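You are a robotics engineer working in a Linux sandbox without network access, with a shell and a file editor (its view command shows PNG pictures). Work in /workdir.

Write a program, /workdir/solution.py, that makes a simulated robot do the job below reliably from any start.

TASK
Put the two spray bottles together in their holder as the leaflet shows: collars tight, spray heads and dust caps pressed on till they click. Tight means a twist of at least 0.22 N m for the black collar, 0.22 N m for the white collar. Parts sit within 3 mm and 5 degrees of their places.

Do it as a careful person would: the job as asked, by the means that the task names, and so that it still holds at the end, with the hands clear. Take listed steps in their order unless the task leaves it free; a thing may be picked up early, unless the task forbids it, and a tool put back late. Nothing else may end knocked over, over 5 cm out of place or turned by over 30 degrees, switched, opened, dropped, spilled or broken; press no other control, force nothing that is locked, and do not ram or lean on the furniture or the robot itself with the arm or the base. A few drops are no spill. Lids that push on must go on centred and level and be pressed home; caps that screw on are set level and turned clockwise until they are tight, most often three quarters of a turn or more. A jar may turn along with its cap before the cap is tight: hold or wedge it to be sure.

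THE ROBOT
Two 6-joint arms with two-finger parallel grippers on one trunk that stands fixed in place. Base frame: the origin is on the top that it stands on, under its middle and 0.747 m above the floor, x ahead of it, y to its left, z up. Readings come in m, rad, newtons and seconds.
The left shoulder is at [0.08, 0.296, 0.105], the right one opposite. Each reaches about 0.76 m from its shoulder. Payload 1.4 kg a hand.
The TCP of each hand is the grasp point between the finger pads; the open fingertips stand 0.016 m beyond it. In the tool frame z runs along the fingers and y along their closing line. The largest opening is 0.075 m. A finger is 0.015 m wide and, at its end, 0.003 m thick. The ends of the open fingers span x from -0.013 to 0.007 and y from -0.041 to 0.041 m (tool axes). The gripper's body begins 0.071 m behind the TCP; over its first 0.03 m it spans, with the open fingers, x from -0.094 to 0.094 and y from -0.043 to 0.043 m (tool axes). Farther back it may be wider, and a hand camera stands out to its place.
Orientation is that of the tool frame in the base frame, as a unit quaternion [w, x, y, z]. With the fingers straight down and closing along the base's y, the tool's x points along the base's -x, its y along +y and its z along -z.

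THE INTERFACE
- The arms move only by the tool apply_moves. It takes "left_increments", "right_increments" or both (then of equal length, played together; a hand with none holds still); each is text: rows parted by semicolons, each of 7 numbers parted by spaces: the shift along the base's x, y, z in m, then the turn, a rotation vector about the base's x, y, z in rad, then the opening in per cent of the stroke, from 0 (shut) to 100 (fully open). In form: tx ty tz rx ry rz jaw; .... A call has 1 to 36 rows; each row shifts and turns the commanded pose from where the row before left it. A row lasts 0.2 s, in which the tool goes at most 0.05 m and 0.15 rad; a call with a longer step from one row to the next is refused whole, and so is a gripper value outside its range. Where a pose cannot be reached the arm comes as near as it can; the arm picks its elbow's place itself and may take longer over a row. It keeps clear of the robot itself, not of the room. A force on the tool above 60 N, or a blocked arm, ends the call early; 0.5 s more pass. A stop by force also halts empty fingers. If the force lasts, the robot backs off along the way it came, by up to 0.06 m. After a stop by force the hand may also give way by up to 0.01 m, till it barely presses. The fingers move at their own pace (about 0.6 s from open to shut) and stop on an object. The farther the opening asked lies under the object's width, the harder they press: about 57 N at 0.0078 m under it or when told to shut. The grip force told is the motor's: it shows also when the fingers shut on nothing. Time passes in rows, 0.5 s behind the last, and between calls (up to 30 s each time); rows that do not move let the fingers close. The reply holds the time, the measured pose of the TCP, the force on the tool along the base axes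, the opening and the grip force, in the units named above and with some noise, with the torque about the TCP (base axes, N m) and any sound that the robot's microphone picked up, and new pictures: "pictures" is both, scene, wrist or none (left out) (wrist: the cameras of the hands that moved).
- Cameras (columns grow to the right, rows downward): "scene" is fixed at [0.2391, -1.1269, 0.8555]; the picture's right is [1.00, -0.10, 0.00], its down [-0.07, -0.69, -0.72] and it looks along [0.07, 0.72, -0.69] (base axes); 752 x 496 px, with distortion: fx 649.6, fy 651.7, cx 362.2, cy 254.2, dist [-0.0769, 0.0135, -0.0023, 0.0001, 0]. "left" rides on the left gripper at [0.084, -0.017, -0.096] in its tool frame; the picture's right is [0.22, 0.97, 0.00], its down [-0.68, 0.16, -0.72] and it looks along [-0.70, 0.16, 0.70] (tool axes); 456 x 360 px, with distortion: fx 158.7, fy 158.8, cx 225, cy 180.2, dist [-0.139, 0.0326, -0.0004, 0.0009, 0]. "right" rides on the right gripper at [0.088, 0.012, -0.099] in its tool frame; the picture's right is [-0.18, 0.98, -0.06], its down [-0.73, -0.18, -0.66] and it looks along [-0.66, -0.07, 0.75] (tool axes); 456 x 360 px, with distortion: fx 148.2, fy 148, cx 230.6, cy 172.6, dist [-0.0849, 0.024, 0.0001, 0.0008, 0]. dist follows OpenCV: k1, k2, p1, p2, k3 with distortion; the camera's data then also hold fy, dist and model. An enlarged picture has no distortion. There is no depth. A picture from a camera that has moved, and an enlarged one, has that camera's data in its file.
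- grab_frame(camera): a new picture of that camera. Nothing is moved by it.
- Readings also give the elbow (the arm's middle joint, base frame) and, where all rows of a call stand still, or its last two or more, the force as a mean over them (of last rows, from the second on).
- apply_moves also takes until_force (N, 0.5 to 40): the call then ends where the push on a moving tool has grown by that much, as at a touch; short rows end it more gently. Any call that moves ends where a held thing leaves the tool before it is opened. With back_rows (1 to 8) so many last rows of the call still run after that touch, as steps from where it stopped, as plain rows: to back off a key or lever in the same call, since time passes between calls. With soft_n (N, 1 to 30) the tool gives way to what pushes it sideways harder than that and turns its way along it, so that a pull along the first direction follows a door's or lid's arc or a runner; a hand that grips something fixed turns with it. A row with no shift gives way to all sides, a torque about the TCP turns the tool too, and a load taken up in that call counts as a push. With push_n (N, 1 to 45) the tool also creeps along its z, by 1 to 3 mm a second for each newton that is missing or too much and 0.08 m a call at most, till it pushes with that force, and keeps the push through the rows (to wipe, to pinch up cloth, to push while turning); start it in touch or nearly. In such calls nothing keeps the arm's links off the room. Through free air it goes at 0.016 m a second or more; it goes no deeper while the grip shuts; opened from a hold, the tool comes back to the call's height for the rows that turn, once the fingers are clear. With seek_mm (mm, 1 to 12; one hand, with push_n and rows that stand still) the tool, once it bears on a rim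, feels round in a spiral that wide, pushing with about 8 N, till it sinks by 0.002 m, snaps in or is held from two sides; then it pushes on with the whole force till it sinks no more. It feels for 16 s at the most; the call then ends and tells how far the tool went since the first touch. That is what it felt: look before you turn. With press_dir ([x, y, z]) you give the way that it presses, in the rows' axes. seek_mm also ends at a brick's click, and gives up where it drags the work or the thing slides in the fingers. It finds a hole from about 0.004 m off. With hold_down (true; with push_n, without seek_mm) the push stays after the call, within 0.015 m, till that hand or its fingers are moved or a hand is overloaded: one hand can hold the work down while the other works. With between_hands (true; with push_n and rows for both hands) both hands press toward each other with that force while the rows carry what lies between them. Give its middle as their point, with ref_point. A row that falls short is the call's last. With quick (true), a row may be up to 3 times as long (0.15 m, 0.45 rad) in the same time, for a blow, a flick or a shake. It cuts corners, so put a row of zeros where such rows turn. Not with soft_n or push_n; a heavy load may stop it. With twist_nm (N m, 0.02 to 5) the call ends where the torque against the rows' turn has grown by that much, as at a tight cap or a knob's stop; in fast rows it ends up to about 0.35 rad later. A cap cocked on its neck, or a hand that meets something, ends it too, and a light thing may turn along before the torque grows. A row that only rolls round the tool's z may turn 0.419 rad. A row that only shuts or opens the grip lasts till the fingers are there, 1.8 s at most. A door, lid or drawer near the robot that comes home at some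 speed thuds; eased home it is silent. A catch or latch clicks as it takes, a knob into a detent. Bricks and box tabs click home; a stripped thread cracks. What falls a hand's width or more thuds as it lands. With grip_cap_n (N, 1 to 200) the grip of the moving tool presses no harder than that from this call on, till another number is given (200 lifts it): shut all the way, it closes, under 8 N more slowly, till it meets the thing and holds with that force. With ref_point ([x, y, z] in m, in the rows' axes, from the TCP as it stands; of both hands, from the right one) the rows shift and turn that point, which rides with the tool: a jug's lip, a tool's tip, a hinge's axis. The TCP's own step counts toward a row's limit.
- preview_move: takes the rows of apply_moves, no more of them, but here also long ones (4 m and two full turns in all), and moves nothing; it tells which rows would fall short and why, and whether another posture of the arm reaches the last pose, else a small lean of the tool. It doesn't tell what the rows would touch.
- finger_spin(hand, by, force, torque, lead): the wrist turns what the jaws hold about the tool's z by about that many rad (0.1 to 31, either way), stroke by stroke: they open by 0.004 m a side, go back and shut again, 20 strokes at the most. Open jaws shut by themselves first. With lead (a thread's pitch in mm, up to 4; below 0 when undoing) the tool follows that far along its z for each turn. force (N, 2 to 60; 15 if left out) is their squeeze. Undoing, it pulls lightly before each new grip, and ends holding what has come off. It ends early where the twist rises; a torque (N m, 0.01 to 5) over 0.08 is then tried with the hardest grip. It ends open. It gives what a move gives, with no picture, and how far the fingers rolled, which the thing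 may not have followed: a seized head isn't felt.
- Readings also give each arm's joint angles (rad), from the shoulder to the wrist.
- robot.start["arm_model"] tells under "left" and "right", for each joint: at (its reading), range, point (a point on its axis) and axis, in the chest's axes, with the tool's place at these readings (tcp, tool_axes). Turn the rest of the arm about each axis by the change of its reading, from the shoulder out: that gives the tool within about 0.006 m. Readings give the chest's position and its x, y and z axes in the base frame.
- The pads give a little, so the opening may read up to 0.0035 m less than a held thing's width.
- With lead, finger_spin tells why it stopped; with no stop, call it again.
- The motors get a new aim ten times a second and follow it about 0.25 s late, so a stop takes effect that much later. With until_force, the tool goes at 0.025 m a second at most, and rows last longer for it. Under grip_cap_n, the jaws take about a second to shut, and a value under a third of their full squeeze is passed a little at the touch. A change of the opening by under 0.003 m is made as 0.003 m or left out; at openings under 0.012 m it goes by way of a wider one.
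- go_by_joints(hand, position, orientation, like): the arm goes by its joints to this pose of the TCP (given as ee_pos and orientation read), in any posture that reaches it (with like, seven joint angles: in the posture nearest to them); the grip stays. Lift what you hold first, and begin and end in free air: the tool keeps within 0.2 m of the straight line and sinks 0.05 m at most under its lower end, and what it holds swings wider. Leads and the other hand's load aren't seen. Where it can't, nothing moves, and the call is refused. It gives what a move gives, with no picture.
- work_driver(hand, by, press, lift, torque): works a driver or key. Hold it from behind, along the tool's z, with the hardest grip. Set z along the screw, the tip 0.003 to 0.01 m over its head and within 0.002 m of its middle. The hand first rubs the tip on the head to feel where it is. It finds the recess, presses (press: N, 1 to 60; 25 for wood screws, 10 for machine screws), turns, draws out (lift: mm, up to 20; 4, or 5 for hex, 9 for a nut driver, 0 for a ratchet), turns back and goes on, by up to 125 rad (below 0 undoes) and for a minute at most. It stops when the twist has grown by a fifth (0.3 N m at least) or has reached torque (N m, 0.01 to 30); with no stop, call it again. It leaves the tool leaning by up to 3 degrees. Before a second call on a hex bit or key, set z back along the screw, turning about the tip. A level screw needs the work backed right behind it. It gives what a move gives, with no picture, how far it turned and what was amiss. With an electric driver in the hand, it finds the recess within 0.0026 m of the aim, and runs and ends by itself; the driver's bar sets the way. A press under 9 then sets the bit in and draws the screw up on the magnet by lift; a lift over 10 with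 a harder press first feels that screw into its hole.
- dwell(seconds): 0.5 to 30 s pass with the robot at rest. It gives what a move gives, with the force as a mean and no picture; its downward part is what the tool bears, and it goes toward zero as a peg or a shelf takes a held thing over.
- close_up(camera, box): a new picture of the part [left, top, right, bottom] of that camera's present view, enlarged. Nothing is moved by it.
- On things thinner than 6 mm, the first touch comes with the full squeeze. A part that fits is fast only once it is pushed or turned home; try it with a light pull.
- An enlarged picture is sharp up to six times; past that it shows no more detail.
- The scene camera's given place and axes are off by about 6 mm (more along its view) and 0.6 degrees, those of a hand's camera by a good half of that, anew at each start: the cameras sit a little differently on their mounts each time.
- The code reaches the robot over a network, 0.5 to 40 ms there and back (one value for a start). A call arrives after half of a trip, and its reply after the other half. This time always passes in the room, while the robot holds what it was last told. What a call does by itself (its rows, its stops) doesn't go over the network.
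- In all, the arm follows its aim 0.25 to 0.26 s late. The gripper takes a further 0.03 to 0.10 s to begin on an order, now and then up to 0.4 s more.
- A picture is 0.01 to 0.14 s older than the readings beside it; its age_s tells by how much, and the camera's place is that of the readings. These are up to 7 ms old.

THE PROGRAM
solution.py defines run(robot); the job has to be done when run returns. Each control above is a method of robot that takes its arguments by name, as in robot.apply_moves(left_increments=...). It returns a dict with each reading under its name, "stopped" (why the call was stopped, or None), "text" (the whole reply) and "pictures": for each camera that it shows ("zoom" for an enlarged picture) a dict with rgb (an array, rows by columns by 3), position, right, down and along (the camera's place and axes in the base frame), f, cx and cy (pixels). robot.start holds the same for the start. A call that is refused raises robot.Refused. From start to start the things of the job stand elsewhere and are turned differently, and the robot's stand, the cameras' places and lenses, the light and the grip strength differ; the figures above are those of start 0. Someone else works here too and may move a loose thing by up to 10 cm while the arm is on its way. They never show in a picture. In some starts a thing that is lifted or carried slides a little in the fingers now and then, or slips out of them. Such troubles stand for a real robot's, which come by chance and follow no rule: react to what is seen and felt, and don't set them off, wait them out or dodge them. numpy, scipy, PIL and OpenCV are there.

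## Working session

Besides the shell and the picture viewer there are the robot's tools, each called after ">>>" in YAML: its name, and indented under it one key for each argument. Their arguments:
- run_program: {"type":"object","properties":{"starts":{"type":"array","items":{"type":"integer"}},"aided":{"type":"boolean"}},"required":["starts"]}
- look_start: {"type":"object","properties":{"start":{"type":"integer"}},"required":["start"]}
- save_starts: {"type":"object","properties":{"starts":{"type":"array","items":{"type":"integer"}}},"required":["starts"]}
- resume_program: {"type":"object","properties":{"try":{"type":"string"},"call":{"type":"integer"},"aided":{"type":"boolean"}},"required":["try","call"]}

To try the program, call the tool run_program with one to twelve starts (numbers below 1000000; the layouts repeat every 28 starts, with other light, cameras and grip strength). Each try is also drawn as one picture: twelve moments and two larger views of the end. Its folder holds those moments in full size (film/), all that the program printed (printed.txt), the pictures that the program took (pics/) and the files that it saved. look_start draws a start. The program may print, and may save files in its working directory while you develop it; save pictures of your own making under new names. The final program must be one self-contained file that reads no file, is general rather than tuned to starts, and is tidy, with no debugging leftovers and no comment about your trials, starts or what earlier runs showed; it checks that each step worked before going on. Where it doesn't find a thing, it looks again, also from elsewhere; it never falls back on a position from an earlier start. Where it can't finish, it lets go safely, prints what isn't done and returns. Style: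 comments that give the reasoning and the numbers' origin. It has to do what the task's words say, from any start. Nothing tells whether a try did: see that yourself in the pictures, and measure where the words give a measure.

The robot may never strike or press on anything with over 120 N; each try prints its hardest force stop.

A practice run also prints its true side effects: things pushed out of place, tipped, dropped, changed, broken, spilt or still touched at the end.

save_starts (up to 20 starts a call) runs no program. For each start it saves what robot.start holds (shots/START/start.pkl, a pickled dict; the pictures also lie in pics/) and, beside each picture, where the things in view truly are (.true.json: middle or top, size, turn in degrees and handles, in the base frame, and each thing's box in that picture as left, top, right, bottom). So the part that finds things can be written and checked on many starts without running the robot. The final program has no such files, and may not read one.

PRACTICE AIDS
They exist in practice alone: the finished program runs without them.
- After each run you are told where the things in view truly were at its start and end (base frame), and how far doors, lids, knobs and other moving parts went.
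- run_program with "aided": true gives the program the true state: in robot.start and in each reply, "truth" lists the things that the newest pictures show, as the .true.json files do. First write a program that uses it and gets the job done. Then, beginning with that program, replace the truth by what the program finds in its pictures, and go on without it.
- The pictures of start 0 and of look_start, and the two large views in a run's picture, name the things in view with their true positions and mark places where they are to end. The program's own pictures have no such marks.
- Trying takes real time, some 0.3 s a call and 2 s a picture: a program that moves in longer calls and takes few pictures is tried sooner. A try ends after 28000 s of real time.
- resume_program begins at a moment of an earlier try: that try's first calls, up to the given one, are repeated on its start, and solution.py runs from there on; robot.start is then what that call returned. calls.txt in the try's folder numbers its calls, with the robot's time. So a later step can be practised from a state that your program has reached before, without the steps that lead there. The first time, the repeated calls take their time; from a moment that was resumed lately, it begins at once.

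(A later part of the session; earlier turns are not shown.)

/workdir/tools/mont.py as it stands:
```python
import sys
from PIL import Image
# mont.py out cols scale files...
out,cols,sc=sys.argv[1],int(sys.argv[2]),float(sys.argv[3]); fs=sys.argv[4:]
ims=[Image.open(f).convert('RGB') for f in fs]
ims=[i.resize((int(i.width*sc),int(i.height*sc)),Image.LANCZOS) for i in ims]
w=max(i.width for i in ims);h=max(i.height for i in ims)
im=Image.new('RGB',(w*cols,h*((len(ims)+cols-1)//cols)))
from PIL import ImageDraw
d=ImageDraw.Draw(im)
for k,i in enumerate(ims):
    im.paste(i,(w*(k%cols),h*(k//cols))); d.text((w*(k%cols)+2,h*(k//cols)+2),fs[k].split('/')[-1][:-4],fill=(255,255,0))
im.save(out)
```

```bash
cd /workdir; head -60 runs/005_start8/printed.txt | cut -c1-170; ls runs/005_start8/pics/*.png;  python3 tools/mont.py /tmp/m.png 2 1 $(ls runs/005_start8/pics/*zoom*.png);  python3 tools/mont.py /tmp/m2.png 3 1 $(ls runs/005_start8/pics/*right*.png)
```

```text
0.3 0.8 [0 0 0 0 0 0] [0.1592, -0.5409, 0.1229] [-0.003, 0.003, 1.0, -0.005] [0.7, 0.1, 0.4] 0.0751 None
clock: 0.8
left_ee_pos: [0.3016, 0.2439, 0.2952]
left_orientation: [0.467, -0.001, 0.877, -0.116]
left_wrist_force: [-0.2, 0.4, 0.0]
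left_mean force: [0.08, 0.26, 0.01]
left_torque: [-0.02, 0.04, -0.02]
left_width: 0.0751
left_gripper_force: 0.1
left_joint angles: [0.134, -0.642, 0.0, 1.845, 0.937, 1.48, 0.187]
left_elbow: [-0.0771, 0.3181, 0.3171]
right_ee_pos: [0.1592, -0.5409, 0.1229]
right_orientation: [-0.003, 0.003, 1.0, -0.005]
right_wrist_force: [0.7, 0.1, 0.4]
right_mean force: [-0.07, 0.02, 0.18]
right_torque: [-0.01, 0.01, 0.01]
right_width: 0.0751
right_gripper_force: 0.0
right_joint angles: [-1.03, 0.024, 0.0, 1.81, 1.3, 1.58, -1.025]
right_elbow: [0.074, -0.3231, 0.3689]
right joints allow a turn about the tool's z of: [3.316, -0.873]
chest position: [-0.0, -0.0, 0.105]
chest axes: [[1.0, 0.0, 0.0], [0.0, 1.0, 0.0], [0.0, 0.0, 1.0]]
0.3 1.5 [0 0 0 0 0 0] [0.1592, -0.5409, 0.1229] [-0.003, 0.003, 1.0, -0.005] [-0.7, 0.0, 0.5] 0.0751 None
1.8 3.6 [0.16 0.12 0.04 0.   0.   0.  ] [0.3193, -0.4211, 0.1623] [0.001, 0.001, 1.0, -0.003] [-2.5, 2.5, -2.0] 0.0751 None
0.3 4.3 [0 0 0 0 0 0] [0.3197, -0.4214, 0.1625] [0.001, 0.001, 1.0, -0.003] [-0.8, -0.2, 0.4] 0.0751 None
0.3 5.0 [0 0 0 0 0 0] [0.3197, -0.4214, 0.1625] [0.001, 0.001, 1.0, -0.003] [-0.2, 0.4, -0.2] 0.0751 None
0.3 5.7 [0.001 0.    0.    0.    0.    0.   ] [0.3199, -0.4216, 0.1625] [0.001, 0.002, 1.0, -0.003] [-2.8, 0.8, -1.6] 0.0751 None
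0.3 6.5 [0.001 0.    0.    0.    0.    0.   ] [0.3213, -0.4205, 0.1626] [0.001, 0.002, 1.0, -0.003] [-1.5, -0.2, -0.9] 0.0751 None
0.3 7.2 [0.001 0.    0.    0.    0.    0.   ] [0.3223, -0.4193, 0.1637] [0.001, 0.002, 1.0, -0.003] [-1.3, 1.1, -1.1] 0.0751 None
0.3 7.9 [0.001 0.    0.    0.    0.    0.   ] [0.3237, -0.4197, 0.1633] [0.001, 0.002, 1.0, -0.003] [0.6, 0.1, -0.9] 0.0751 None
0.3 8.6 [0.001 0.    0.    0.    0.    0.   ] [0.3237, -0.4197, 0.1633] [0.001, 0.002, 1.0, -0.003] [0.1, -0.1, 0.3] 0.0751 None
0.6 9.3 [0.001 0.    0.    0.    0.    0.   ] [0.3243, -0.4198, 0.1624] [-0.001, 0.002, 1.0, -0.002] [-1.7, 0.7, -1.4] 0.0751 None
0.3 10.0 [-0.001  0.     0.     0.     0.     0.   ] [0.3236, -0.4206, 0.1626] [-0.001, 0.003, 1.0, -0.002] [0.4, 0.6, 0.2] 0.0751 None
0.3 10.7 [-0.001  0.     0.     0.     0.     0.   ] [0.3238, -0.4204, 0.1625] [-0.001, 0.003, 1.0, -0.002] [0.5, -0.2, 0.8] 0.0751 None
0.3 11.4 [-0.001  0.     0.     0.     0.     0.   ] [0.3235, -0.4201, 0.1626] [-0.001, 0.003, 1.0, -0.002] [-0.1, 0.4, 0.0] 0.0751 None
0.4 12.1 [-0.001  0.     0.     0.     0.     0.   ] [0.3226, -0.4209, 0.1626] [-0.001, 0.004, 1.0, -0.002] [2.7, 0.6, 0.1] 0.0751 None
0.3 12.8 [-0.001  0.     0.     0.     0.     0.   ] [0.3213, -0.4195, 0.1625] [-0.002, 0.004, 1.0, -0.002] [2.1, -0.4, 0.8] 0.0751 None
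0.3 13.6 [-0.001  0.     0.     0.     0.     0.   ] [0.3208, -0.42, 0.1625] [-0.002, 0.003, 1.0, -0.001] [2.3, -0.8, 1.0] 0.0751 None
0.3 14.3 [-0.001  0.     0.     0.     0.     0.   ] [0.3209, -0.4199, 0.1624] [-0.002, 0.003, 1.0, -0.001] [1.1, 0.0, 1.1] 0.0751 None
0.5 15.0 [-0.001  0.     0.     0.     0.     0.   ] [0.3184, -0.4194, 0.162] [-0.004, 0.003, 1.0, -0.001] [-0.2, -0.4, 0.6] 0.0751 None
0.3 15.7 [0.    0.001 0.    0.    0.    0.   ] [0.3182, -0.4191, 0.1608] [-0.004, 0.003, 1.0, -0.001] [1.4, -0.9, 1.2] 0.0751 None
0.3 16.4 [0.    0.001 0.    0.    0.    0.   ] [0.3181, -0.4191, 0.1608] [-0.005, 0.003, 1.0, 0.0] [0.6, -0.1, 0.0] 0.0751 None
0.3 17.1 [0.    0.001 0.    0.    0.    0.   ] [0.3186, -0.4178, 0.1616] [-0.003, 0.002, 1.0, -0.001] [2.7, -1.1, 0.7] 0.0751 None
0.3 17.8 [0.    0.001 0.    0.    0.    0.   ] [0.3176, -0.4169, 0.1615] [-0.003, 0.002, 1.0, -0.001] [0.7, -1.6, -0.4] 0.0751 None
0.3 18.5 [0.    0.001 0.    0.    0.    0.   ] [0.3177, -0.4158, 0.1615] [-0.003, 0.002, 1.0, -0.001] [0.4, 0.1, 0.1] 0.0751 None
0.3 19.2 [0.    0.001 0.    0.    0.    0.   ] [0.318, -0.4149, 0.1613] [-0.003, 0.002, 1.0, -0.001] [-0.5, 0.0, 1.1] 0.0751 None
0.3 20.0 [ 0.    -0.001  0.     0.     0.     0.   ] [0.3179, -0.4153, 0.1612] [-0.003, 0.003, 1.0, -0.001] [1.1, -0.1, 0.8] 0.0751 None
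0.6 20.7 [ 0.    -0.001  0.     0.     0.     0.   ] [0.3175, -0.416, 0.1613] [-0.004, 0.004, 1.0, -0.001] [0.4, 0.2, 0.9] 0.0751 None
0.3 21.4 [ 0.    -0.001  0.     0.     0.     0.   ] [0.3176, -0.4158, 0.1613] [-0.004, 0.004, 1.0, -0.001] [0.3, -0.4, 0.3] 0.0751 None
0.3 22.1 [ 0.    -0.001  0.     0.     0.     0.   ] [0.3175, -0.416, 0.1615] [-0.004, 0.004, 1.0, -0.001] [-0.4, 0.5, -0.6] 0.0751 None
0.3 22.8 [ 0.    -0.001  0.     0.     0.     0.   ] [0.3175, -0.4168, 0.1613] [-0.004, 0.004, 1.0, -0.001] [-0.3, 1.0, -0.9] 0.0751 None
0.3 23.5 [ 0.    -0.001  0.     0.     0.     0.   ] [0.317, -0.4177, 0.1615] [-0.004, 0.004, 1.0, -0.001] [-0.1, -0.4, 0.5] 0.0751 None
0.4 24.2 [ 0.    -0.001  0.     0.     0.     0.   ] [0.3167, -0.4184, 0.1616] [-0.004, 0.004, 1.0, -0.001] [-0.5, 0.0, 0.0] 0.0751 None
0.3 24.9 [ 0.    -0.001  0.     0.     0.     0.   ] [0.3165, -0.4201, 0.1623] [-0.003, 0.004, 1.0, -0.001] [0.7, 0.0, -0.2] 0.0751 None
0.4 25.7 [0.    0.    0.001 0.    0.    0.   ] [0.3168, -0.4206, 0.1626] [-0.001, 0.003, 1.0, -0.002] [-0.6, 0.6, -0.1] 0.0751 None
0.5 26.4 [0.    0.    0.001 0.    0.    0.   ] [0.318, -0.4212, 0.1646] [0.0, 0.003, 1.0, -0.002] [-1.7, 0.7, -0.2] 0.0751 None
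0.3 27.1 [0.    0.    0.001 0.    0.    0.   ] [0.3179, -0.4206, 0.1654] [0.0, 0.003, 1.0, -0.002] [-0.5, 0.8, 0.1] 0.0751 None
0.3 27.8 [0.    0.    0.001 0.    0.    0.   ] [0.3182, -0.4209, 0.1661] [0.001, 0.003, 1.0, -0.003] [0.0, 0.0, -0.2] 0.0751 None
0.3 28.5 [0.    0.    0.001 0.    0.    0.   ] [0.3173, -0.4205, 0.1671] [-0.001, 0.003, 1.0, -0.002] [-0.8, 0.2, -0.7] 0.0751 None
runs/005_start8/pics/000_left.png
runs/005_start8/pics/000_right.png
runs/005_start8/pics/000_scene.png
runs/005_start8/pics/003_right.png
runs/005_start8/pics/003_scene.png
runs/005_start8/pics/004_zoom.png
runs/005_start8/pics/054_right.png
runs/005_start8/pics/056_zoom.png
runs/005_start8/pics/057_right.png
runs/005_start8/pics/058_zoom.png
runs/005_start8/pics/059_right.png
runs/005_start8/pics/060_zoom.png
runs/005_start8/pics/061_zoom.png
runs/005_start8/pics/062_right.png
runs/005_start8/pics/064_zoom.png
```

View /tmp/m.png

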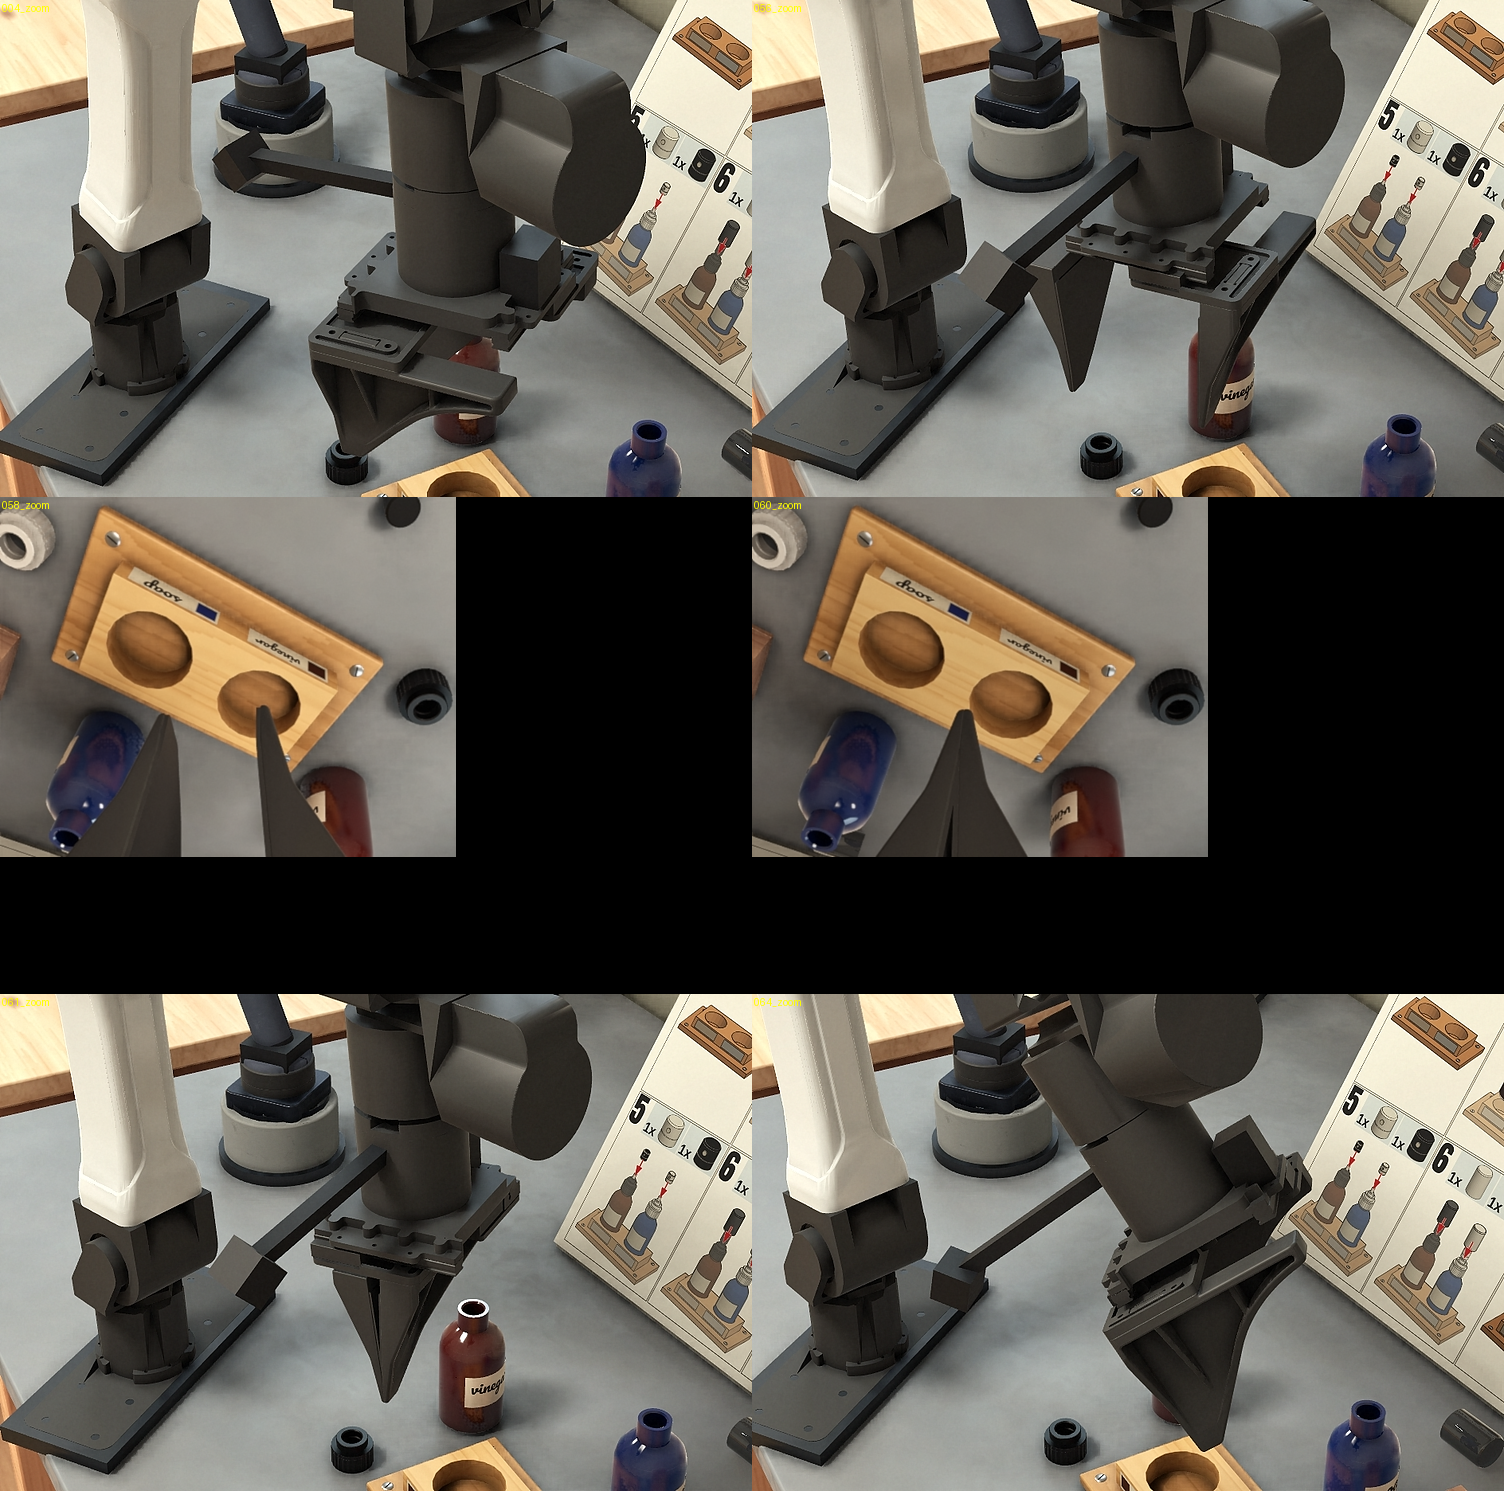

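View /tmp/m2.png

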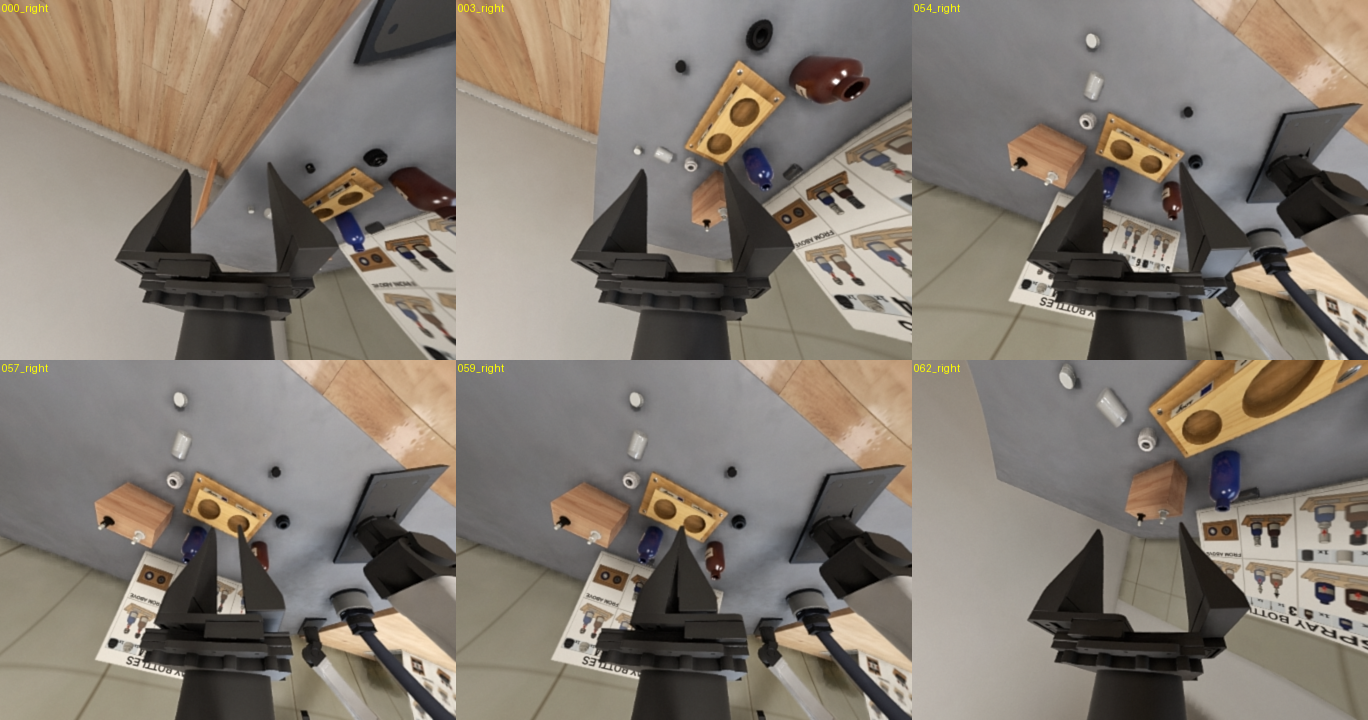

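```bash
cd /workdir; cat > /tmp/a.py <<'E'
import pickle, numpy as np
from scipy.spatial.transform import Rotation as Ro
np.set_printoptions(precision=4,suppress=True,linewidth=200)
K=[0,1,3,4,5,6]
def poe(m,q):
    T=np.eye(4);out=[]
    for j,qq in zip(K,q):
        a=np.array(m['axis'][j]);a/=np.linalg.norm(a);p=np.array(m['point'][j])+[0,0,.105]
        out.append((T[:3,:3]@p+T[:3,3],T[:3,:3]@a))
        R=Ro.from_rotvec(a*(qq-m['at'][j])).as_matrix();E=np.eye(4);E[:3,:3]=R;E[:3,3]=p-R@p;T=T@E
    M=np.eye(4);M[:3,:3]=np.array(m['tool_axes']).T;M[:3,3]=np.array(m['tcp'])+[0,0,.105]
    return out,T@M
for k in (0,8,3):
    s=pickle.load(open(f'shots/{k}/start.pkl','rb'))
    for side in('right','left'):
        o,T=poe(s['arm_model'][side],[0,0,np.pi/2,np.pi/2,np.pi/2,0])
        print(k,side)
        if k==0:
            for p,a in o: print('  ',p,a)
        print(T[:3].ravel())
s=pickle.load(open(f'shots/8/start.pkl','rb'))
log=pickle.load(open('runs/005_start8/log.pkl','rb'))
for rows,r in log[::8]+log[-4:]:
    o,T=poe(s['arm_model']['right'],np.array(r['right_joint angles'])[K])
    w,x,y,z=r['right_orientation']
    print((T[:3,3]-r['right_ee_pos'])*1e3,(Ro.from_matrix(T[:3,:3])*Ro.from_quat([x,y,z,w]).inv()).as_rotvec())
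for k in range(0,32,2):
    s=pickle.load(open(f'shots/{k}/start.pkl','rb'))
    for side in('right',):
        m=s['arm_model'][side];p=s['pictures'][side]
        R=np.array(m['tool_axes']).T
        print(k,R.T@(p['position']-m['tcp']-[0,0,.105]),R.T@p['along'],R.T@p['right'],p['f'],p['rgb'].shape,p['dist'][:2])
E
python3 /tmp/a.py
```

```text
0 right
   [ 0.06   -0.3     0.0641] [0. 0. 1.]
   [ 0.08  -0.3    0.105] [0. 1. 0.]
   [ 0.08  -0.3    0.369] [0. 1. 0.]
   [ 0.3251 -0.3     0.429 ] [ 0.  1. -0.]
   [ 0.3645 -0.3     0.355 ] [-1.      0.      0.0002]
   [ 0.325  -0.3     0.3197] [-0.0002  0.0001 -1.    ]
[-1.      0.0001 -0.0002  0.281   0.0001  1.      0.0001 -0.3     0.0002  0.0001 -1.      0.1887]
0 left
   [0.06   0.3    0.0641] [ 0.  0. -1.]
   [0.08  0.3   0.105] [-0.  1.  0.]
   [0.08   0.3    0.3691] [-0.  1. -0.]
   [0.325 0.3   0.429] [-0.  1. -0.]
   [0.3645 0.3001 0.355 ] [1.     0.0001 0.0001]
   [0.325  0.3001 0.3197] [-0. -0.  1.]
[-1.     -0.0001  0.      0.281  -0.0001  1.      0.      0.3    -0.      0.     -1.      0.1887]
8 right
[-1.      0.      0.      0.281  -0.      1.      0.     -0.3    -0.0001 -0.0001 -1.      0.1888]
8 left
[-1.     -0.     -0.0001  0.281   0.0001  1.     -0.      0.3     0.0001  0.     -1.      0.1887]
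3 right
[-1.      0.0001  0.0001  0.281   0.0001  1.     -0.     -0.3    -0.0001 -0.     -1.      0.1888]
3 left
[-1.      0.     -0.0002  0.281   0.      1.      0.      0.3001  0.0002 -0.     -1.      0.1887]
[-0.186   0.0183  0.1737] [-0.0013 -0.0021  0.001 ]
[ 0.0568 -0.1391  0.2329] [ 0.0017 -0.0003  0.001 ]
[-0.0198  0.0423 -0.1216] [ 0.0002  0.0003 -0.    ]
[0.2662 0.3115 0.3357] [0.0009 0.0001 0.001 ]
[-0.045   0.1463  0.2493] [ 0.0002 -0.0017  0.001 ]
[ 0.1229 -0.0859  0.304 ] [ 0.0013 -0.0012  0.001 ]
[0.2539 0.1061 0.1391] [ 0.0006 -0.0011  0.0003]
[-0.0443 -0.2772  0.0269] [ 0.0003 -0.0007 -0.001 ]
[0.2539 0.1061 0.1391] [ 0.0006 -0.0011  0.0003]
[0.2539 0.2061 0.1391] [ 0.0006 -0.0011  0.0003]
[-0.1425  0.0656  0.1309] [-0.0007  0.001   0.0007]
0 [ 0.089   0.0126 -0.0987] [-0.6611 -0.0724  0.7467] [-0.1801  0.9816 -0.0642] 148.2 (360, 456, 3) [-0.0849  0.024 ]
2 [ 0.0809  0.022  -0.0941] [-0.5751 -0.15    0.8042] [-0.2787  0.9602 -0.0204] 149.1 (360, 456, 3) [-0.0828  0.026 ]
4 [ 0.0849  0.0168 -0.0987] [-0.6492 -0.1245  0.7504] [-0.2396  0.9697 -0.0465] 164.1 (360, 456, 3) [-0.1061  0.0381]
6 [ 0.077   0.018  -0.0953] [-0.6158 -0.0668  0.7851] [-0.093   0.9956  0.0118] 157.8 (360, 456, 3) [-0.1162  0.0317]
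8 [ 0.0859  0.0203 -0.0977] [-0.6622 -0.1358  0.7368] [-0.1408  0.9884  0.0558] 145.7 (360, 456, 3) [-0.088   0.0227]
10 [ 0.0791  0.0106 -0.0951] [-0.6839 -0.2153  0.6972] [-0.3013  0.9535 -0.0011] 148.2 (360, 456, 3) [-0.1154  0.025 ]
12 [ 0.0762  0.0139 -0.0937] [-0.6549 -0.1784  0.7344] [-0.1619  0.9823  0.0941] 172.2 (360, 456, 3) [-0.1524  0.0434]
14 [ 0.0797  0.0108 -0.0959] [-0.69   -0.1687  0.7038] [-0.1716  0.9829  0.0673] 175.0 (360, 456, 3) [-0.0968  0.0134]
16 [ 0.0772  0.0181 -0.093 ] [-0.6974 -0.0841  0.7117] [-0.2003  0.9764 -0.081 ] 163.1 (360, 456, 3) [-0.0986  0.0297]
18 [ 0.0849  0.0133 -0.0985] [-0.6627 -0.0682  0.7457] [-0.1649  0.9847 -0.0565] 157.8 (360, 456, 3) [-0.0883  0.0226]
20 [ 0.0884  0.0151 -0.0971] [-0.6352 -0.1125  0.7642] [-0.1423  0.9894  0.0276] 163.7 (360, 456, 3) [-0.1404  0.0324]
22 [ 0.0782  0.0206 -0.0931] [-0.5856 -0.1212  0.8014] [-0.2483  0.968  -0.035 ] 171.0 (360, 456, 3) [-0.133   0.0456]
24 [ 0.0873  0.015  -0.0963] [-0.5833 -0.1874  0.7903] [-0.2826  0.9591  0.0188] 171.1 (360, 456, 3) [-0.1222  0.0286]
26 [ 0.0818  0.0165 -0.0945] [-0.6232 -0.1026  0.7752] [-0.2182  0.9748 -0.0463] 169.3 (360, 456, 3) [-0.1312  0.0437]
28 [ 0.085   0.0156 -0.0982] [-0.6513 -0.1701  0.7396] [-0.1685  0.9827  0.0776] 162.5 (360, 456, 3) [-0.1342  0.0348]
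30 [ 0.078   0.0156 -0.0941] [-0.6146 -0.1666  0.771 ] [-0.2203  0.9749  0.035 ] 159.1 (360, 456, 3) [-0.1386  0.0324]
```

```bash
cd /workdir
mkdir -p src; cat > /tmp/a.py <<'E'
import json, numpy as np
np.set_printoptions(precision=4,suppress=True,linewidth=200)
def bp(n,u,v,z):
    p=json.load(open(f'runs/004_start8/pics/{n:03d}_zoom.json'))
    d=np.array(p['along'])+np.array(p['right'])*(u-p['cx'])/p['f']+np.array(p['down'])*(v-p['cy'])/p['f']
    return np.array(p['position'])+d*(z-p['position'][2])/d[2]
y0=994;x0=752
zt=-0.009
for nm,pts,z in [('screws',[(919,1136),(1344,1337),(1135,1425)],.008),('plate',[(880,1130),(1121,1043),(1390,1355),(1123,1462)],.008),('top',[(949,1103),(1094,1051),(1315,1295),(1144,1363)],.028),('blockfoot',[(1312,1330),(1142,1397)],.008),('hole1',[(1005,1133),(1143,1133),(1074,1086),(1074,1183)],.028),('hole2',[(1105,1262),(1251,1262),(1178,1209),(1178,1316)],.028),('foot',[(1122,1477),(1387,1369)],0)]:
    P=np.array([bp(6,u-x0,v-y0,z+zt) for u,v in pts]);print(nm,P[:,:2].ravel(),P.mean(0),np.linalg.norm(P-np.roll(P,1,0),axis=1))
E
python3 /tmp/a.py
cat > src/10_geometry.py <<'E'
import math
import numpy as np
import cv2
from scipy import ndimage
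from scipy.spatial.transform import Rotation

MM = 0.001
DEG = math.pi / 180
UP = np.array([0.0, 0.0, 1.0])


# ---------------------------------------------------------------------------------------------
# Geometry. A pose is a 4 x 4 matrix; most helpers also take stacks of them.
# ---------------------------------------------------------------------------------------------

def norm(v):
    return np.linalg.norm(v, axis=-1)


def unit(v):
    v = np.asarray(v, float)
    return v / np.maximum(norm(v), 1e-12)[..., None]


def rot(vector):
    return Rotation.from_rotvec(vector).as_matrix()


def rotvec(matrix):
    return Rotation.from_matrix(matrix).as_rotvec()


def about(axis, angle):
    """Rotation matrices about the x (0), y (1) or z (2) axis."""
    angle = np.asarray(angle, float)
    R = np.zeros(angle.shape + (3, 3))
    i, j = (axis + 1) % 3, (axis + 2) % 3
    R[..., axis, axis] = 1
    R[..., i, i] = R[..., j, j] = np.cos(angle)
    R[..., j, i] = np.sin(angle)
    R[..., i, j] = -R[..., j, i]
    return R


def pose(R, p):
    R, p = np.asarray(R, float), np.asarray(p, float)
    T = np.zeros(np.broadcast_shapes(R.shape[:-2], p.shape[:-1]) + (4, 4))
    T[..., :3, :3], T[..., :3, 3], T[..., 3, 3] = R, p, 1
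    return T


def inverse(T):
    R = np.swapaxes(T[..., :3, :3], -1, -2)
    return pose(R, -(R @ T[..., :3, 3:])[..., 0])


def carry(T, points):
    """Points given in the frame T, expressed in the frame that T is given in."""
    points = np.asarray(points, float)
    if points.ndim == 1:
        return T[..., :3, :3] @ points + T[..., :3, 3]
    return points @ np.swapaxes(T[..., :3, :3], -1, -2) + T[..., None, :3, 3]


def shifted(T, by):
    return pose(T[..., :3, :3], T[..., :3, 3] + by)


def nudged(T, step):
    """T shifted by step[:3] and turned about its own origin by step[3:6], both in outer axes."""
    return pose(rot(step[3:6]) @ T[:3, :3], T[:3, 3] + step[:3])


def between(A, B):
    """The step for which nudged(A, step) is B."""
    turn = rotvec(B[..., :3, :3] @ np.swapaxes(A[..., :3, :3], -1, -2))
    return np.concatenate([B[..., :3, 3] - A[..., :3, 3], turn], -1)


def swing(a, b):
    """The shortest rotation vector that takes direction a to direction b."""
    normal = np.cross(a, b)
    return unit(normal) * math.atan2(norm(normal), np.dot(a, b))


def angle_between(a, b):
    return math.atan2(norm(np.cross(a, b)), np.dot(a, b))


def heading(angle):
    angle = np.asarray(angle, float)
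    return np.stack([np.cos(angle), np.sin(angle), np.zeros_like(angle)], -1)


def wrap(angle):
    return (angle + math.pi) % (2 * math.pi) - math.pi


def upright(p, yaw=0.0):
    return pose(about(2, yaw), p)


E
cat > src/20_kinematics.py <<'E'
# ---------------------------------------------------------------------------------------------
# The arm's links. The lengths are the distances between the joint axes of robot.start["arm_model"].
# ---------------------------------------------------------------------------------------------

SHOULDER = np.array([0.02, 0.0, 0.105])
UPPER_ARM = 0.264
FOREARM = np.array([0.245, 0.0, 0.06])
WRIST_DROP = 0.074
WRIST_TO_TCP = np.array([0.044, 0.0, 0.1663])
FINGERS_DOWN = np.diag([-1.0, 1.0, -1.0])
REAL_JOINTS = [0, 1, 3, 4, 5, 6]    # the third of the seven readings is a joint that this arm lacks


class Links:
    """Kinematics of one arm. Angles count as on the right arm; three of the left arm's are mirrored."""

    def __init__(self, model):
        self.foot = np.array([model["point"][0][0], model["point"][0][1], 0.0])
        mirrored = model["axis"][0][2] < 0
        self.sign = np.array([-1, 1, 1, 1, -1, -1]) if mirrored else np.ones(6)
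        self.zero = np.array([0, 0, 0, 0, math.pi if mirrored else 0, 0])
        ends = self.from_readings(np.array(model["range"]).T)
        self.low, self.high = ends.min(0), ends.max(0)

    def from_readings(self, angles):
        return np.asarray(angles)[..., REAL_JOINTS] * self.sign + self.zero

    def frames(self, q):
        """Poses of the turret, upper arm, forearm, wrist link, roll motor and tool."""
        q = np.asarray(q, float)
        R1 = about(2, q[..., 0])
        R2 = R1 @ about(1, q[..., 1])
        R3 = R2 @ about(1, q[..., 2] - math.pi / 2)
        R4 = R3 @ about(1, q[..., 3] - math.pi / 2)
        R5 = R4 @ about(0, math.pi / 2 - q[..., 4])
        R6 = R5 @ about(2, -q[..., 5]) @ FINGERS_DOWN
        shoulder = self.foot + R1 @ SHOULDER
        elbow = shoulder + R2[..., 2] * UPPER_ARM
        knuckle = elbow + R3 @ FOREARM
        wrist = knuckle - R4[..., 2] * WRIST_DROP
        return [pose(R1, self.foot), pose(R2, shoulder), pose(R3, elbow), pose(R4, knuckle),
                pose(R5, wrist), pose(R6, wrist + R6 @ WRIST_TO_TCP)]

    def tool(self, q):
        return self.frames(q)[-1]

    def joints(self, T):
        """The elbow-up joint angles for tool poses; NaN where the arm is too short."""
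        R = T[..., :3, :3]
        wrist = T[..., :3, 3] - R @ WRIST_TO_TCP - self.foot
        q1 = np.arctan2(wrist[..., 1], wrist[..., 0])
        M = about(2, -q1) @ R @ FINGERS_DOWN
        pitch = np.arctan2(M[..., 0, 2], M[..., 2, 2])
        q5 = math.pi / 2 + np.arcsin(np.clip(M[..., 1, 2], -1, 1))
        q6 = np.arctan2(-M[..., 1, 0], M[..., 1, 1])
        out = norm(wrist[..., :2]) + WRIST_DROP * np.sin(pitch) - SHOULDER[0]
        up = wrist[..., 2] + WRIST_DROP * np.cos(pitch) - SHOULDER[2]
        span, fore = np.hypot(out, up), norm(FOREARM)
        with np.errstate(invalid="ignore"):
            bend = np.arccos((span ** 2 - UPPER_ARM ** 2 - fore ** 2) / (2 * UPPER_ARM * fore))
        q2 = np.arctan2(out, up) - np.arctan2(fore * np.sin(bend), UPPER_ARM + fore * np.cos(bend))
        q3 = bend + math.atan2(FOREARM[2], FOREARM[0])
        return np.stack([q1, q2, q3, pitch + math.pi - q2 - q3, q5, q6], -1)

    def slack(self, q):
        """How far the joint nearest to an end is from it (rad); negative where out of reach."""
        return np.nan_to_num(np.minimum(q - self.low, self.high - q), nan=-9.0).min(-1)


E
cat > /tmp/exp1.py <<'E'
import pickle, time
def run(robot):
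    st=robot.start
    T={t['name']:t for t in st['truth']}
    side='left' if T['amber glass bottle']['centre'][1]>0 else 'right'
    L=Links(st['arm_model'][side])
    H={0.29:[.345,-.367,0.0],0.302:[.255,-.29,0],0.241:[.175,.20,0]}[T['amber glass bottle']['centre'][0]]
    H=np.array(H)
    q=L.from_readings(st['arm_model'][side]['at']); cmd=L.tool(q)
    p=st['pictures'][side]
    X=inverse(cmd)@pose(np.array([p['right'],p['down'],p['along']]).T,p['position'])
    lf=T['leaflet']; LF=inverse(upright(lf['centre'],lf['yaw']*DEG))
    pts=np.array([[0,.04,.016],[0,-.04,.016],[-.11,.06,-.06],[-.11,-.06,-.06],[.1,.02,-.09],[.1,-.02,-.11],[-.044,0,-.2]])
    def ok(q):
        F=L.frames(q); P=np.concatenate([carry(F[5],pts),carry(F[3],[[.09,0,-.074],[.06,0,-.11],[0,0,0]])],-2)
        inl=(np.abs(carry(LF,P))<np.array(lf['size'])/2+.04).all(-1).any()
        return L.slack(q).min()>.05 and P[...,2].min()>.10 and not inl and norm(P[...,:2]).min()>.1 and norm((P-L.foot)[...,:2]).min()>.1
    def pix(p,C,P):
        d=carry(inverse(C),P); u=d[...,:2]/d[...,2:]; r2=(u**2).sum(-1,keepdims=True)
        return u*(1+p['dist'][0]*r2+p['dist'][1]*r2*r2)*p['f']+[p['cx'],p['cy']],d[...,2]
    ring=H+heading(np.arange(12)*math.pi/6)*.115
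    rng=np.random.default_rng(0); log=[]
    sc=st['pictures']['scene']; SC=pose(np.array([sc['right'],sc['down'],sc['along']]).T,sc['position'])
    def zoom(cam,p,C,P):
        u,_=pix(p,C,P); h,w=p['rgb'].shape[:2]
        b=np.r_[np.maximum(u.min(0),0),np.minimum(u.max(0),[w-1,h-1])].astype(int)
        try: return robot.close_up(camera=cam,box=[int(v) for v in b])['pictures']['zoom']
        except robot.Refused as e: print(e)
    cube=np.array([[a,b,c] for a in(-1,1) for b in(-1,1) for c in(-1,1)])
    extra={'holder':zoom('scene',sc,SC,ring)}
    for n,t in T.items(): extra[n]=zoom('scene',sc,SC,np.array(t['centre'])+cube*max(t['size'])*.5+cube*.01)
    names=[n for n in T if n!='leaflet']
    for i in range(60):
        for _ in range(100000):
            if i%3==2: q2=q+rng.normal(size=6)*.03
            else:
                q2=rng.uniform([-1.3,-.6,.8,0,.6,-2],[1.3,1.2,2.4,1.5,2.5,2])
            C=L.tool(q2)@X; u,z=pix(p,C,H)
            if z<.12 or norm(C[:3,3]-H)>.42 or not(90<u[0]<366 and 65<u[1]<135): continue
            if L.tool(q2)[2,3]<.15 or C[2,3]<.15: continue
            if ok(np.linspace(q,q2,20)[3 if i==0 else 0:]): break
        else: print('none'); break
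        n=max(2,int(np.abs(q2-q).sum()/.13)+1)
        rows=[]
        jaw=[100,100,100,0,0,0,40,40,40][i%9]
        for qq in np.linspace(q,q2,n+1)[1:]:
            Tn=L.tool(qq); rows.append(np.r_[between(cmd,Tn),jaw]); cmd=Tn
        rows.append(np.r_[np.zeros(6),jaw])
        for k in range(0,len(rows),36):
            r=robot.apply_moves(**{side+'_increments':';'.join(' '.join('%.6f'%v for v in row) for row in rows[k:k+36])},pictures='wrist' if k+36>=len(rows) else 'none')
        pp=r['pictures'][side]; C=pose(np.array([pp['right'],pp['down'],pp['along']]).T,pp['position'])
        e={'q':q2,'qprev':q,'r':r,'holder':zoom(side,p,C,ring)}
        q=q2
        if i%3==0:
            e['hand']=zoom('scene',sc,SC,carry(cmd,np.array([-.02,0,-.05]))+cube*.07)
            e['tips']=zoom(side,p,C,carry(cmd,cube*[.015,.01+.0375*jaw/100,.02]))
        for n in rng.permutation(names)[:4]:
            t=T[n]; c=np.array(t['centre']); sz=max(t['size'])*.5
            if 'spray pump' in n: c[2]=t['foot_top_z'][1]-.012; sz=.012
            u,z=pix(p,C,c)
            if z>.05 and norm(c-C[:3,3])<.3 and 40<u[0]<416 and 30<u[1]<160: e[n]=zoom(side,p,C,c+cube*(sz+.012))
        log.append(e)
        if r['stopped'] or np.abs(L.from_readings(r[side+'_joint angles'])-q).max()>.02: print(i,r['stopped'],(L.from_readings(r[side+'_joint angles'])-q).round(3))
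    pickle.dump((st,side,H,extra,log),open('log.pkl','wb'))
E
cat > /tmp/a.py <<'E'
import pickle,numpy as np,cv2
for k,u in((4,(388,279)),(1,(1136-752,228))):
    p=pickle.load(open(f'shots/{k}/start.pkl','rb'))['pictures']['scene']
    d=p['along']+p['right']*(u[0]-p['cx'])/p['f']+p['down']*(u[1]-p['cy'])/p['f']
    print(p['position']+d*(.025-p['position'][2])/d[2])
E
python3 /tmp/a.py
```

```text
screws [ 0.2845 -0.3509  0.4435 -0.3764  0.3979 -0.4364] [ 0.3753 -0.3879 -0.001 ] [0.142  0.1611 0.0754]
plate [ 0.2713 -0.3538  0.3283 -0.2789  0.4588 -0.3775  0.4    -0.451 ] [ 0.3646 -0.3653 -0.001 ] [0.1613 0.0941 0.1636 0.0941]
top [ 0.2961 -0.3515  0.3296 -0.3076  0.4346 -0.382   0.3973 -0.4296] [ 0.3644 -0.3677  0.019 ] [0.1279 0.0553 0.1287 0.0604]
blockfoot [ 0.4336 -0.3778  0.3957 -0.4254] [ 0.4146 -0.4016 -0.001 ] [0.0607 0.0607]
hole1 [ 0.3188 -0.3567  0.3597 -0.3378  0.3304 -0.3265  0.3484 -0.3685] [ 0.3393 -0.3474  0.019 ] [0.0318 0.0451 0.0315 0.0457]
hole2 [ 0.3708 -0.3963  0.4119 -0.3773  0.3829 -0.3653  0.3996 -0.4078] [ 0.3913 -0.3867  0.019 ] [0.031  0.0453 0.0314 0.0456]
foot [ 0.3996 -0.45    0.4581 -0.3761] [ 0.4288 -0.4131 -0.009 ] [0.0943 0.0943]
[ 0.2522249  -0.31216982  0.025     ]
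[0.17561805 0.22873674 0.025     ]
```

```bash
cd /workdir; sed -i 's/H={.*}\[T/H={0.29:[.365,-.366,0.0],0.302:[.252,-.312,0],0.241:[.176,.229,0]}[T/' /tmp/exp1.py; cat src/10* src/20* /tmp/exp1.py > solution.py; mkdir -p exp; cp /tmp/exp1.py exp/; python3 -c "
from solution import *
import pickle
s=pickle.load(open('shots/8/start.pkl','rb'))
for side in('left','right'):
    L=Links(s['arm_model'][side]);q=L.from_readings(s['arm_model'][side]['at']);T=L.tool(q);print(T[:3,3]-s['arm_model'][side]['tcp'],np.abs(T[:3,:3].T-s['arm_model'][side]['tool_axes']).max(),np.abs(L.joints(T)-q).max(),L.low,L.high)
"
```

```text
[ 2.08019175e-05 -1.07257036e-05  1.05048684e-01] 0.00010114964964978712 5.551115123125783e-16 [-3.01942    -1.53589     0.03491    -1.53589     0.03490265 -2.05949   ] [2.58309    2.05949    3.05433    1.53589    3.10668265 2.05949   ]
[-4.58457924e-06 -1.27211399e-05  1.04927627e-01] 9.980569578964607e-05 2.220446049250313e-16 [-2.58309 -1.53589  0.03491 -1.53589  0.03491 -2.05949] [3.01942 2.05949 3.05433 1.53589 3.10669 2.05949]
```

>>> run_program:
  starts: [8,4,1]
  aided: true

```text
start 8: the program ran to its end; ended at 251 s after 216 calls; force stops 0; side effects: none; picture: runs/006_start8/film.png
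truly, at the start (base frame, m): amber glass bottle middle [0.29, -0.251, 0.036], turned 67.0 degrees; black spray pump middle [0.544, -0.414, 0.051], turned 13.0 degrees; blue glass bottle middle [0.431, -0.306, 0.036], turned 78.0 degrees; white spray pump middle [0.499, -0.378, 0.051], turned 38.0 degrees; black collar middle [0.238, -0.326, 0.001], turned 161.0 degrees; black spray head middle [0.255, -0.428, -0.002], turned -52.0 degrees; grey dust cap middle [0.479, -0.213, 0.003], turned -29.0 degrees; white collar middle [0.434, -0.438, 0.001], turned 13.0 degrees; white spray head middle [0.382, -0.544, -0.002], turned 159.0 degrees; clear dust cap middle [0.399, -0.492, 0.003], turned -132.0 degrees; pump rack middle [0.521, -0.396, 0.035], turned -39.0 degrees; leaflet middle [0.495, -0.061, 0.123], turned -31.0 degrees
truly, at the end (base frame, m): amber glass bottle middle [0.29, -0.251, 0.036], turned 67.0 degrees; black spray pump middle [0.544, -0.414, 0.051], turned 13.0 degrees; blue glass bottle middle [0.431, -0.306, 0.036], turned 78.0 degrees; white spray pump middle [0.499, -0.378, 0.051], turned 38.0 degrees; black collar middle [0.238, -0.326, 0.001], turned 161.0 degrees; black spray head middle [0.255, -0.428, -0.002], turned -52.0 degrees; grey dust cap middle [0.479, -0.213, 0.003], turned -29.0 degrees; white collar middle [0.434, -0.438, 0.001], turned 13.0 degrees; white spray head middle [0.382, -0.544, -0.002], turned 159.0 degrees; clear dust cap middle [0.399, -0.492, 0.003], turned -132.0 degrees; pump rack middle [0.521, -0.396, 0.035], turned -39.0 degrees; leaflet middle [0.495, -0.061, 0.123], turned -31.0 degrees
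21 None [-0.012  0.004 -0.004 -0.011 -0.015 -0.021]

start 4: the program ran to its end; ended at 222 s after 195 calls; force stops 0; side effects: none; picture: runs/006_start4/film.png
truly, at the start (base frame, m): amber glass bottle middle [0.302, -0.19, 0.041], turned 25.0 degrees; black spray pump middle [0.452, -0.323, 0.055], turned 95.0 degrees; blue glass bottle middle [0.247, -0.144, 0.041], turned -176.0 degrees; white spray pump middle [0.432, -0.271, 0.055], turned 123.0 degrees; black collar middle [0.135, -0.158, 0.006], turned -69.0 degrees; black spray head middle [0.183, -0.089, 0.004], turned -144.0 degrees; grey dust cap middle [0.324, -0.378, 0.009], turned -57.0 degrees; white collar middle [0.279, -0.481, 0.006], turned -159.0 degrees; white spray head middle [0.393, -0.518, 0.004], turned -176.0 degrees; clear dust cap middle [0.417, -0.617, 0.009], turned -5.0 degrees; leaflet middle [0.503, -0.071, 0.137], turned -37.0 degrees; pump rack middle [0.442, -0.297, 0.04], turned -69.0 degrees
truly, at the end (base frame, m): amber glass bottle middle [0.302, -0.19, 0.041], turned 25.0 degrees; black spray pump middle [0.452, -0.323, 0.055], turned 95.0 degrees; blue glass bottle middle [0.247, -0.144, 0.041], turned -176.0 degrees; white spray pump middle [0.432, -0.271, 0.055], turned 123.0 degrees; black collar middle [0.135, -0.158, 0.006], turned -69.0 degrees; black spray head middle [0.183, -0.089, 0.004], turned -144.0 degrees; grey dust cap middle [0.324, -0.378, 0.009], turned -57.0 degrees; white collar middle [0.279, -0.481, 0.006], turned -159.0 degrees; white spray head middle [0.393, -0.518, 0.004], turned -176.0 degrees; clear dust cap middle [0.417, -0.617, 0.009], turned -5.0 degrees; pump rack middle [0.442, -0.297, 0.04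], turned -69.0 degrees; leaflet middle [0.503, -0.071, 0.137], turned -37.0 degrees

start 1: the program ran to its end; ended at 0 s after 13 calls; force stops 0; side effects: none; picture: runs/006_start1/film.png
truly, at the start (base frame, m): amber glass bottle middle [0.241, 0.37, 0.044], turned 172.0 degrees; black spray pump middle [0.147, 0.06, 0.059], turned -93.0 degrees; blue glass bottle middle [0.147, 0.423, 0.044], turned 106.0 degrees; white spray pump middle [0.131, 0.004, 0.059], turned -110.0 degrees; black collar middle [0.291, -0.036, 0.008], turned -143.0 degrees; black spray head middle [0.273, 0.2, 0.005], turned -92.0 degrees; grey dust cap middle [0.215, -0.179, 0.01], turned 152.0 degrees; white collar middle [0.035, 0.159, 0.008], turned -87.0 degrees; white spray head middle [0.269, 0.487, 0.005], turned 41.0 degrees; clear dust cap middle [0.247, 0.098, 0.01], turned 96.0 degrees; leaflet middle [0.426, 0.21, 0.127], turned -94.0 degrees; pump rack middle [0.139, 0.032, 0.043], turned -106.0 degrees
truly, at the end (base frame, m): amber glass bottle middle [0.241, 0.37, 0.044], turned 172.0 degrees; black spray pump middle [0.147, 0.06, 0.059], turned -93.0 degrees; blue glass bottle middle [0.147, 0.423, 0.044], turned 106.0 degrees; white spray pump middle [0.131, 0.004, 0.059], turned -110.0 degrees; black collar middle [0.291, -0.036, 0.008], turned -143.0 degrees; black spray head middle [0.273, 0.2, 0.005], turned -92.0 degrees; grey dust cap middle [0.215, -0.179, 0.01], turned 152.0 degrees; white collar middle [0.035, 0.159, 0.008], turned -87.0 degrees; white spray head middle [0.269, 0.487, 0.005], turned 41.0 degrees; clear dust cap middle [0.247, 0.098, 0.01], turned 96.0 degrees; leaflet middle [0.426, 0.21, 0.127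], turned -94.0 degrees; pump rack middle [0.139, 0.032, 0.043], turned -106.0 degrees
none
```

```bash
df -h /workdir; du -sh /workdir/runs
```

```text
Filesystem      Size  Used Avail Use% Mounted on
/dev/vda        252G  1.9G   80G   3% /
402M	/workdir/runs
```

```bash
cd /workdir; cat > tools/viz.py <<'E'
import numpy as np, cv2
def mont(ims,cols,out='/tmp/m.png',size=None,labels=None):
    if size: ims=[cv2.resize(i,(size,int(i.shape[0]*size/i.shape[1])),interpolation=cv2.INTER_AREA) for i in ims]
    h=max(i.shape[0] for i in ims);w=max(i.shape[1] for i in ims)
    M=np.zeros((h*((len(ims)+cols-1)//cols),w*cols,3),np.uint8)
    for k,i in enumerate(ims):
        if i.ndim==2: i=np.dstack([i]*3)
        y,x=h*(k//cols),w*(k%cols); M[y:y+i.shape[0],x:x+i.shape[1]]=i
        cv2.putText(M,str(labels[k] if labels else k),(x+2,y+12),0,.42,(255,255,0),1)
    cv2.imwrite(out,M[...,::-1])
def lift(i,g=.6): return (255*(i/255.)**g).astype(np.uint8)
E
cat > /tmp/a.py <<'E'
import pickle,sys; sys.path.insert(0,'tools')
from viz import *
ims=[];lab=[]
for s in (8,4):
    st,side,H,extra,log=pickle.load(open(f'runs/006_start{s}/log.pkl','rb'))
    for i,e in enumerate(log):
        for n,p in e.items():
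            if n not in('q','qprev','r','holder','hand','tips','pump rack') and p: ims.append(p['rgb']);lab.append(f'{s} {i} {n}')
print(len(ims))
o=np.argsort([l.split(' ',2)[2][::-1] for l in lab])[::2][:35]
mont([ims[i] for i in o],7,size=228,labels=[lab[i] for i in o])
E
python3 /tmp/a.py
```

```text
52
```

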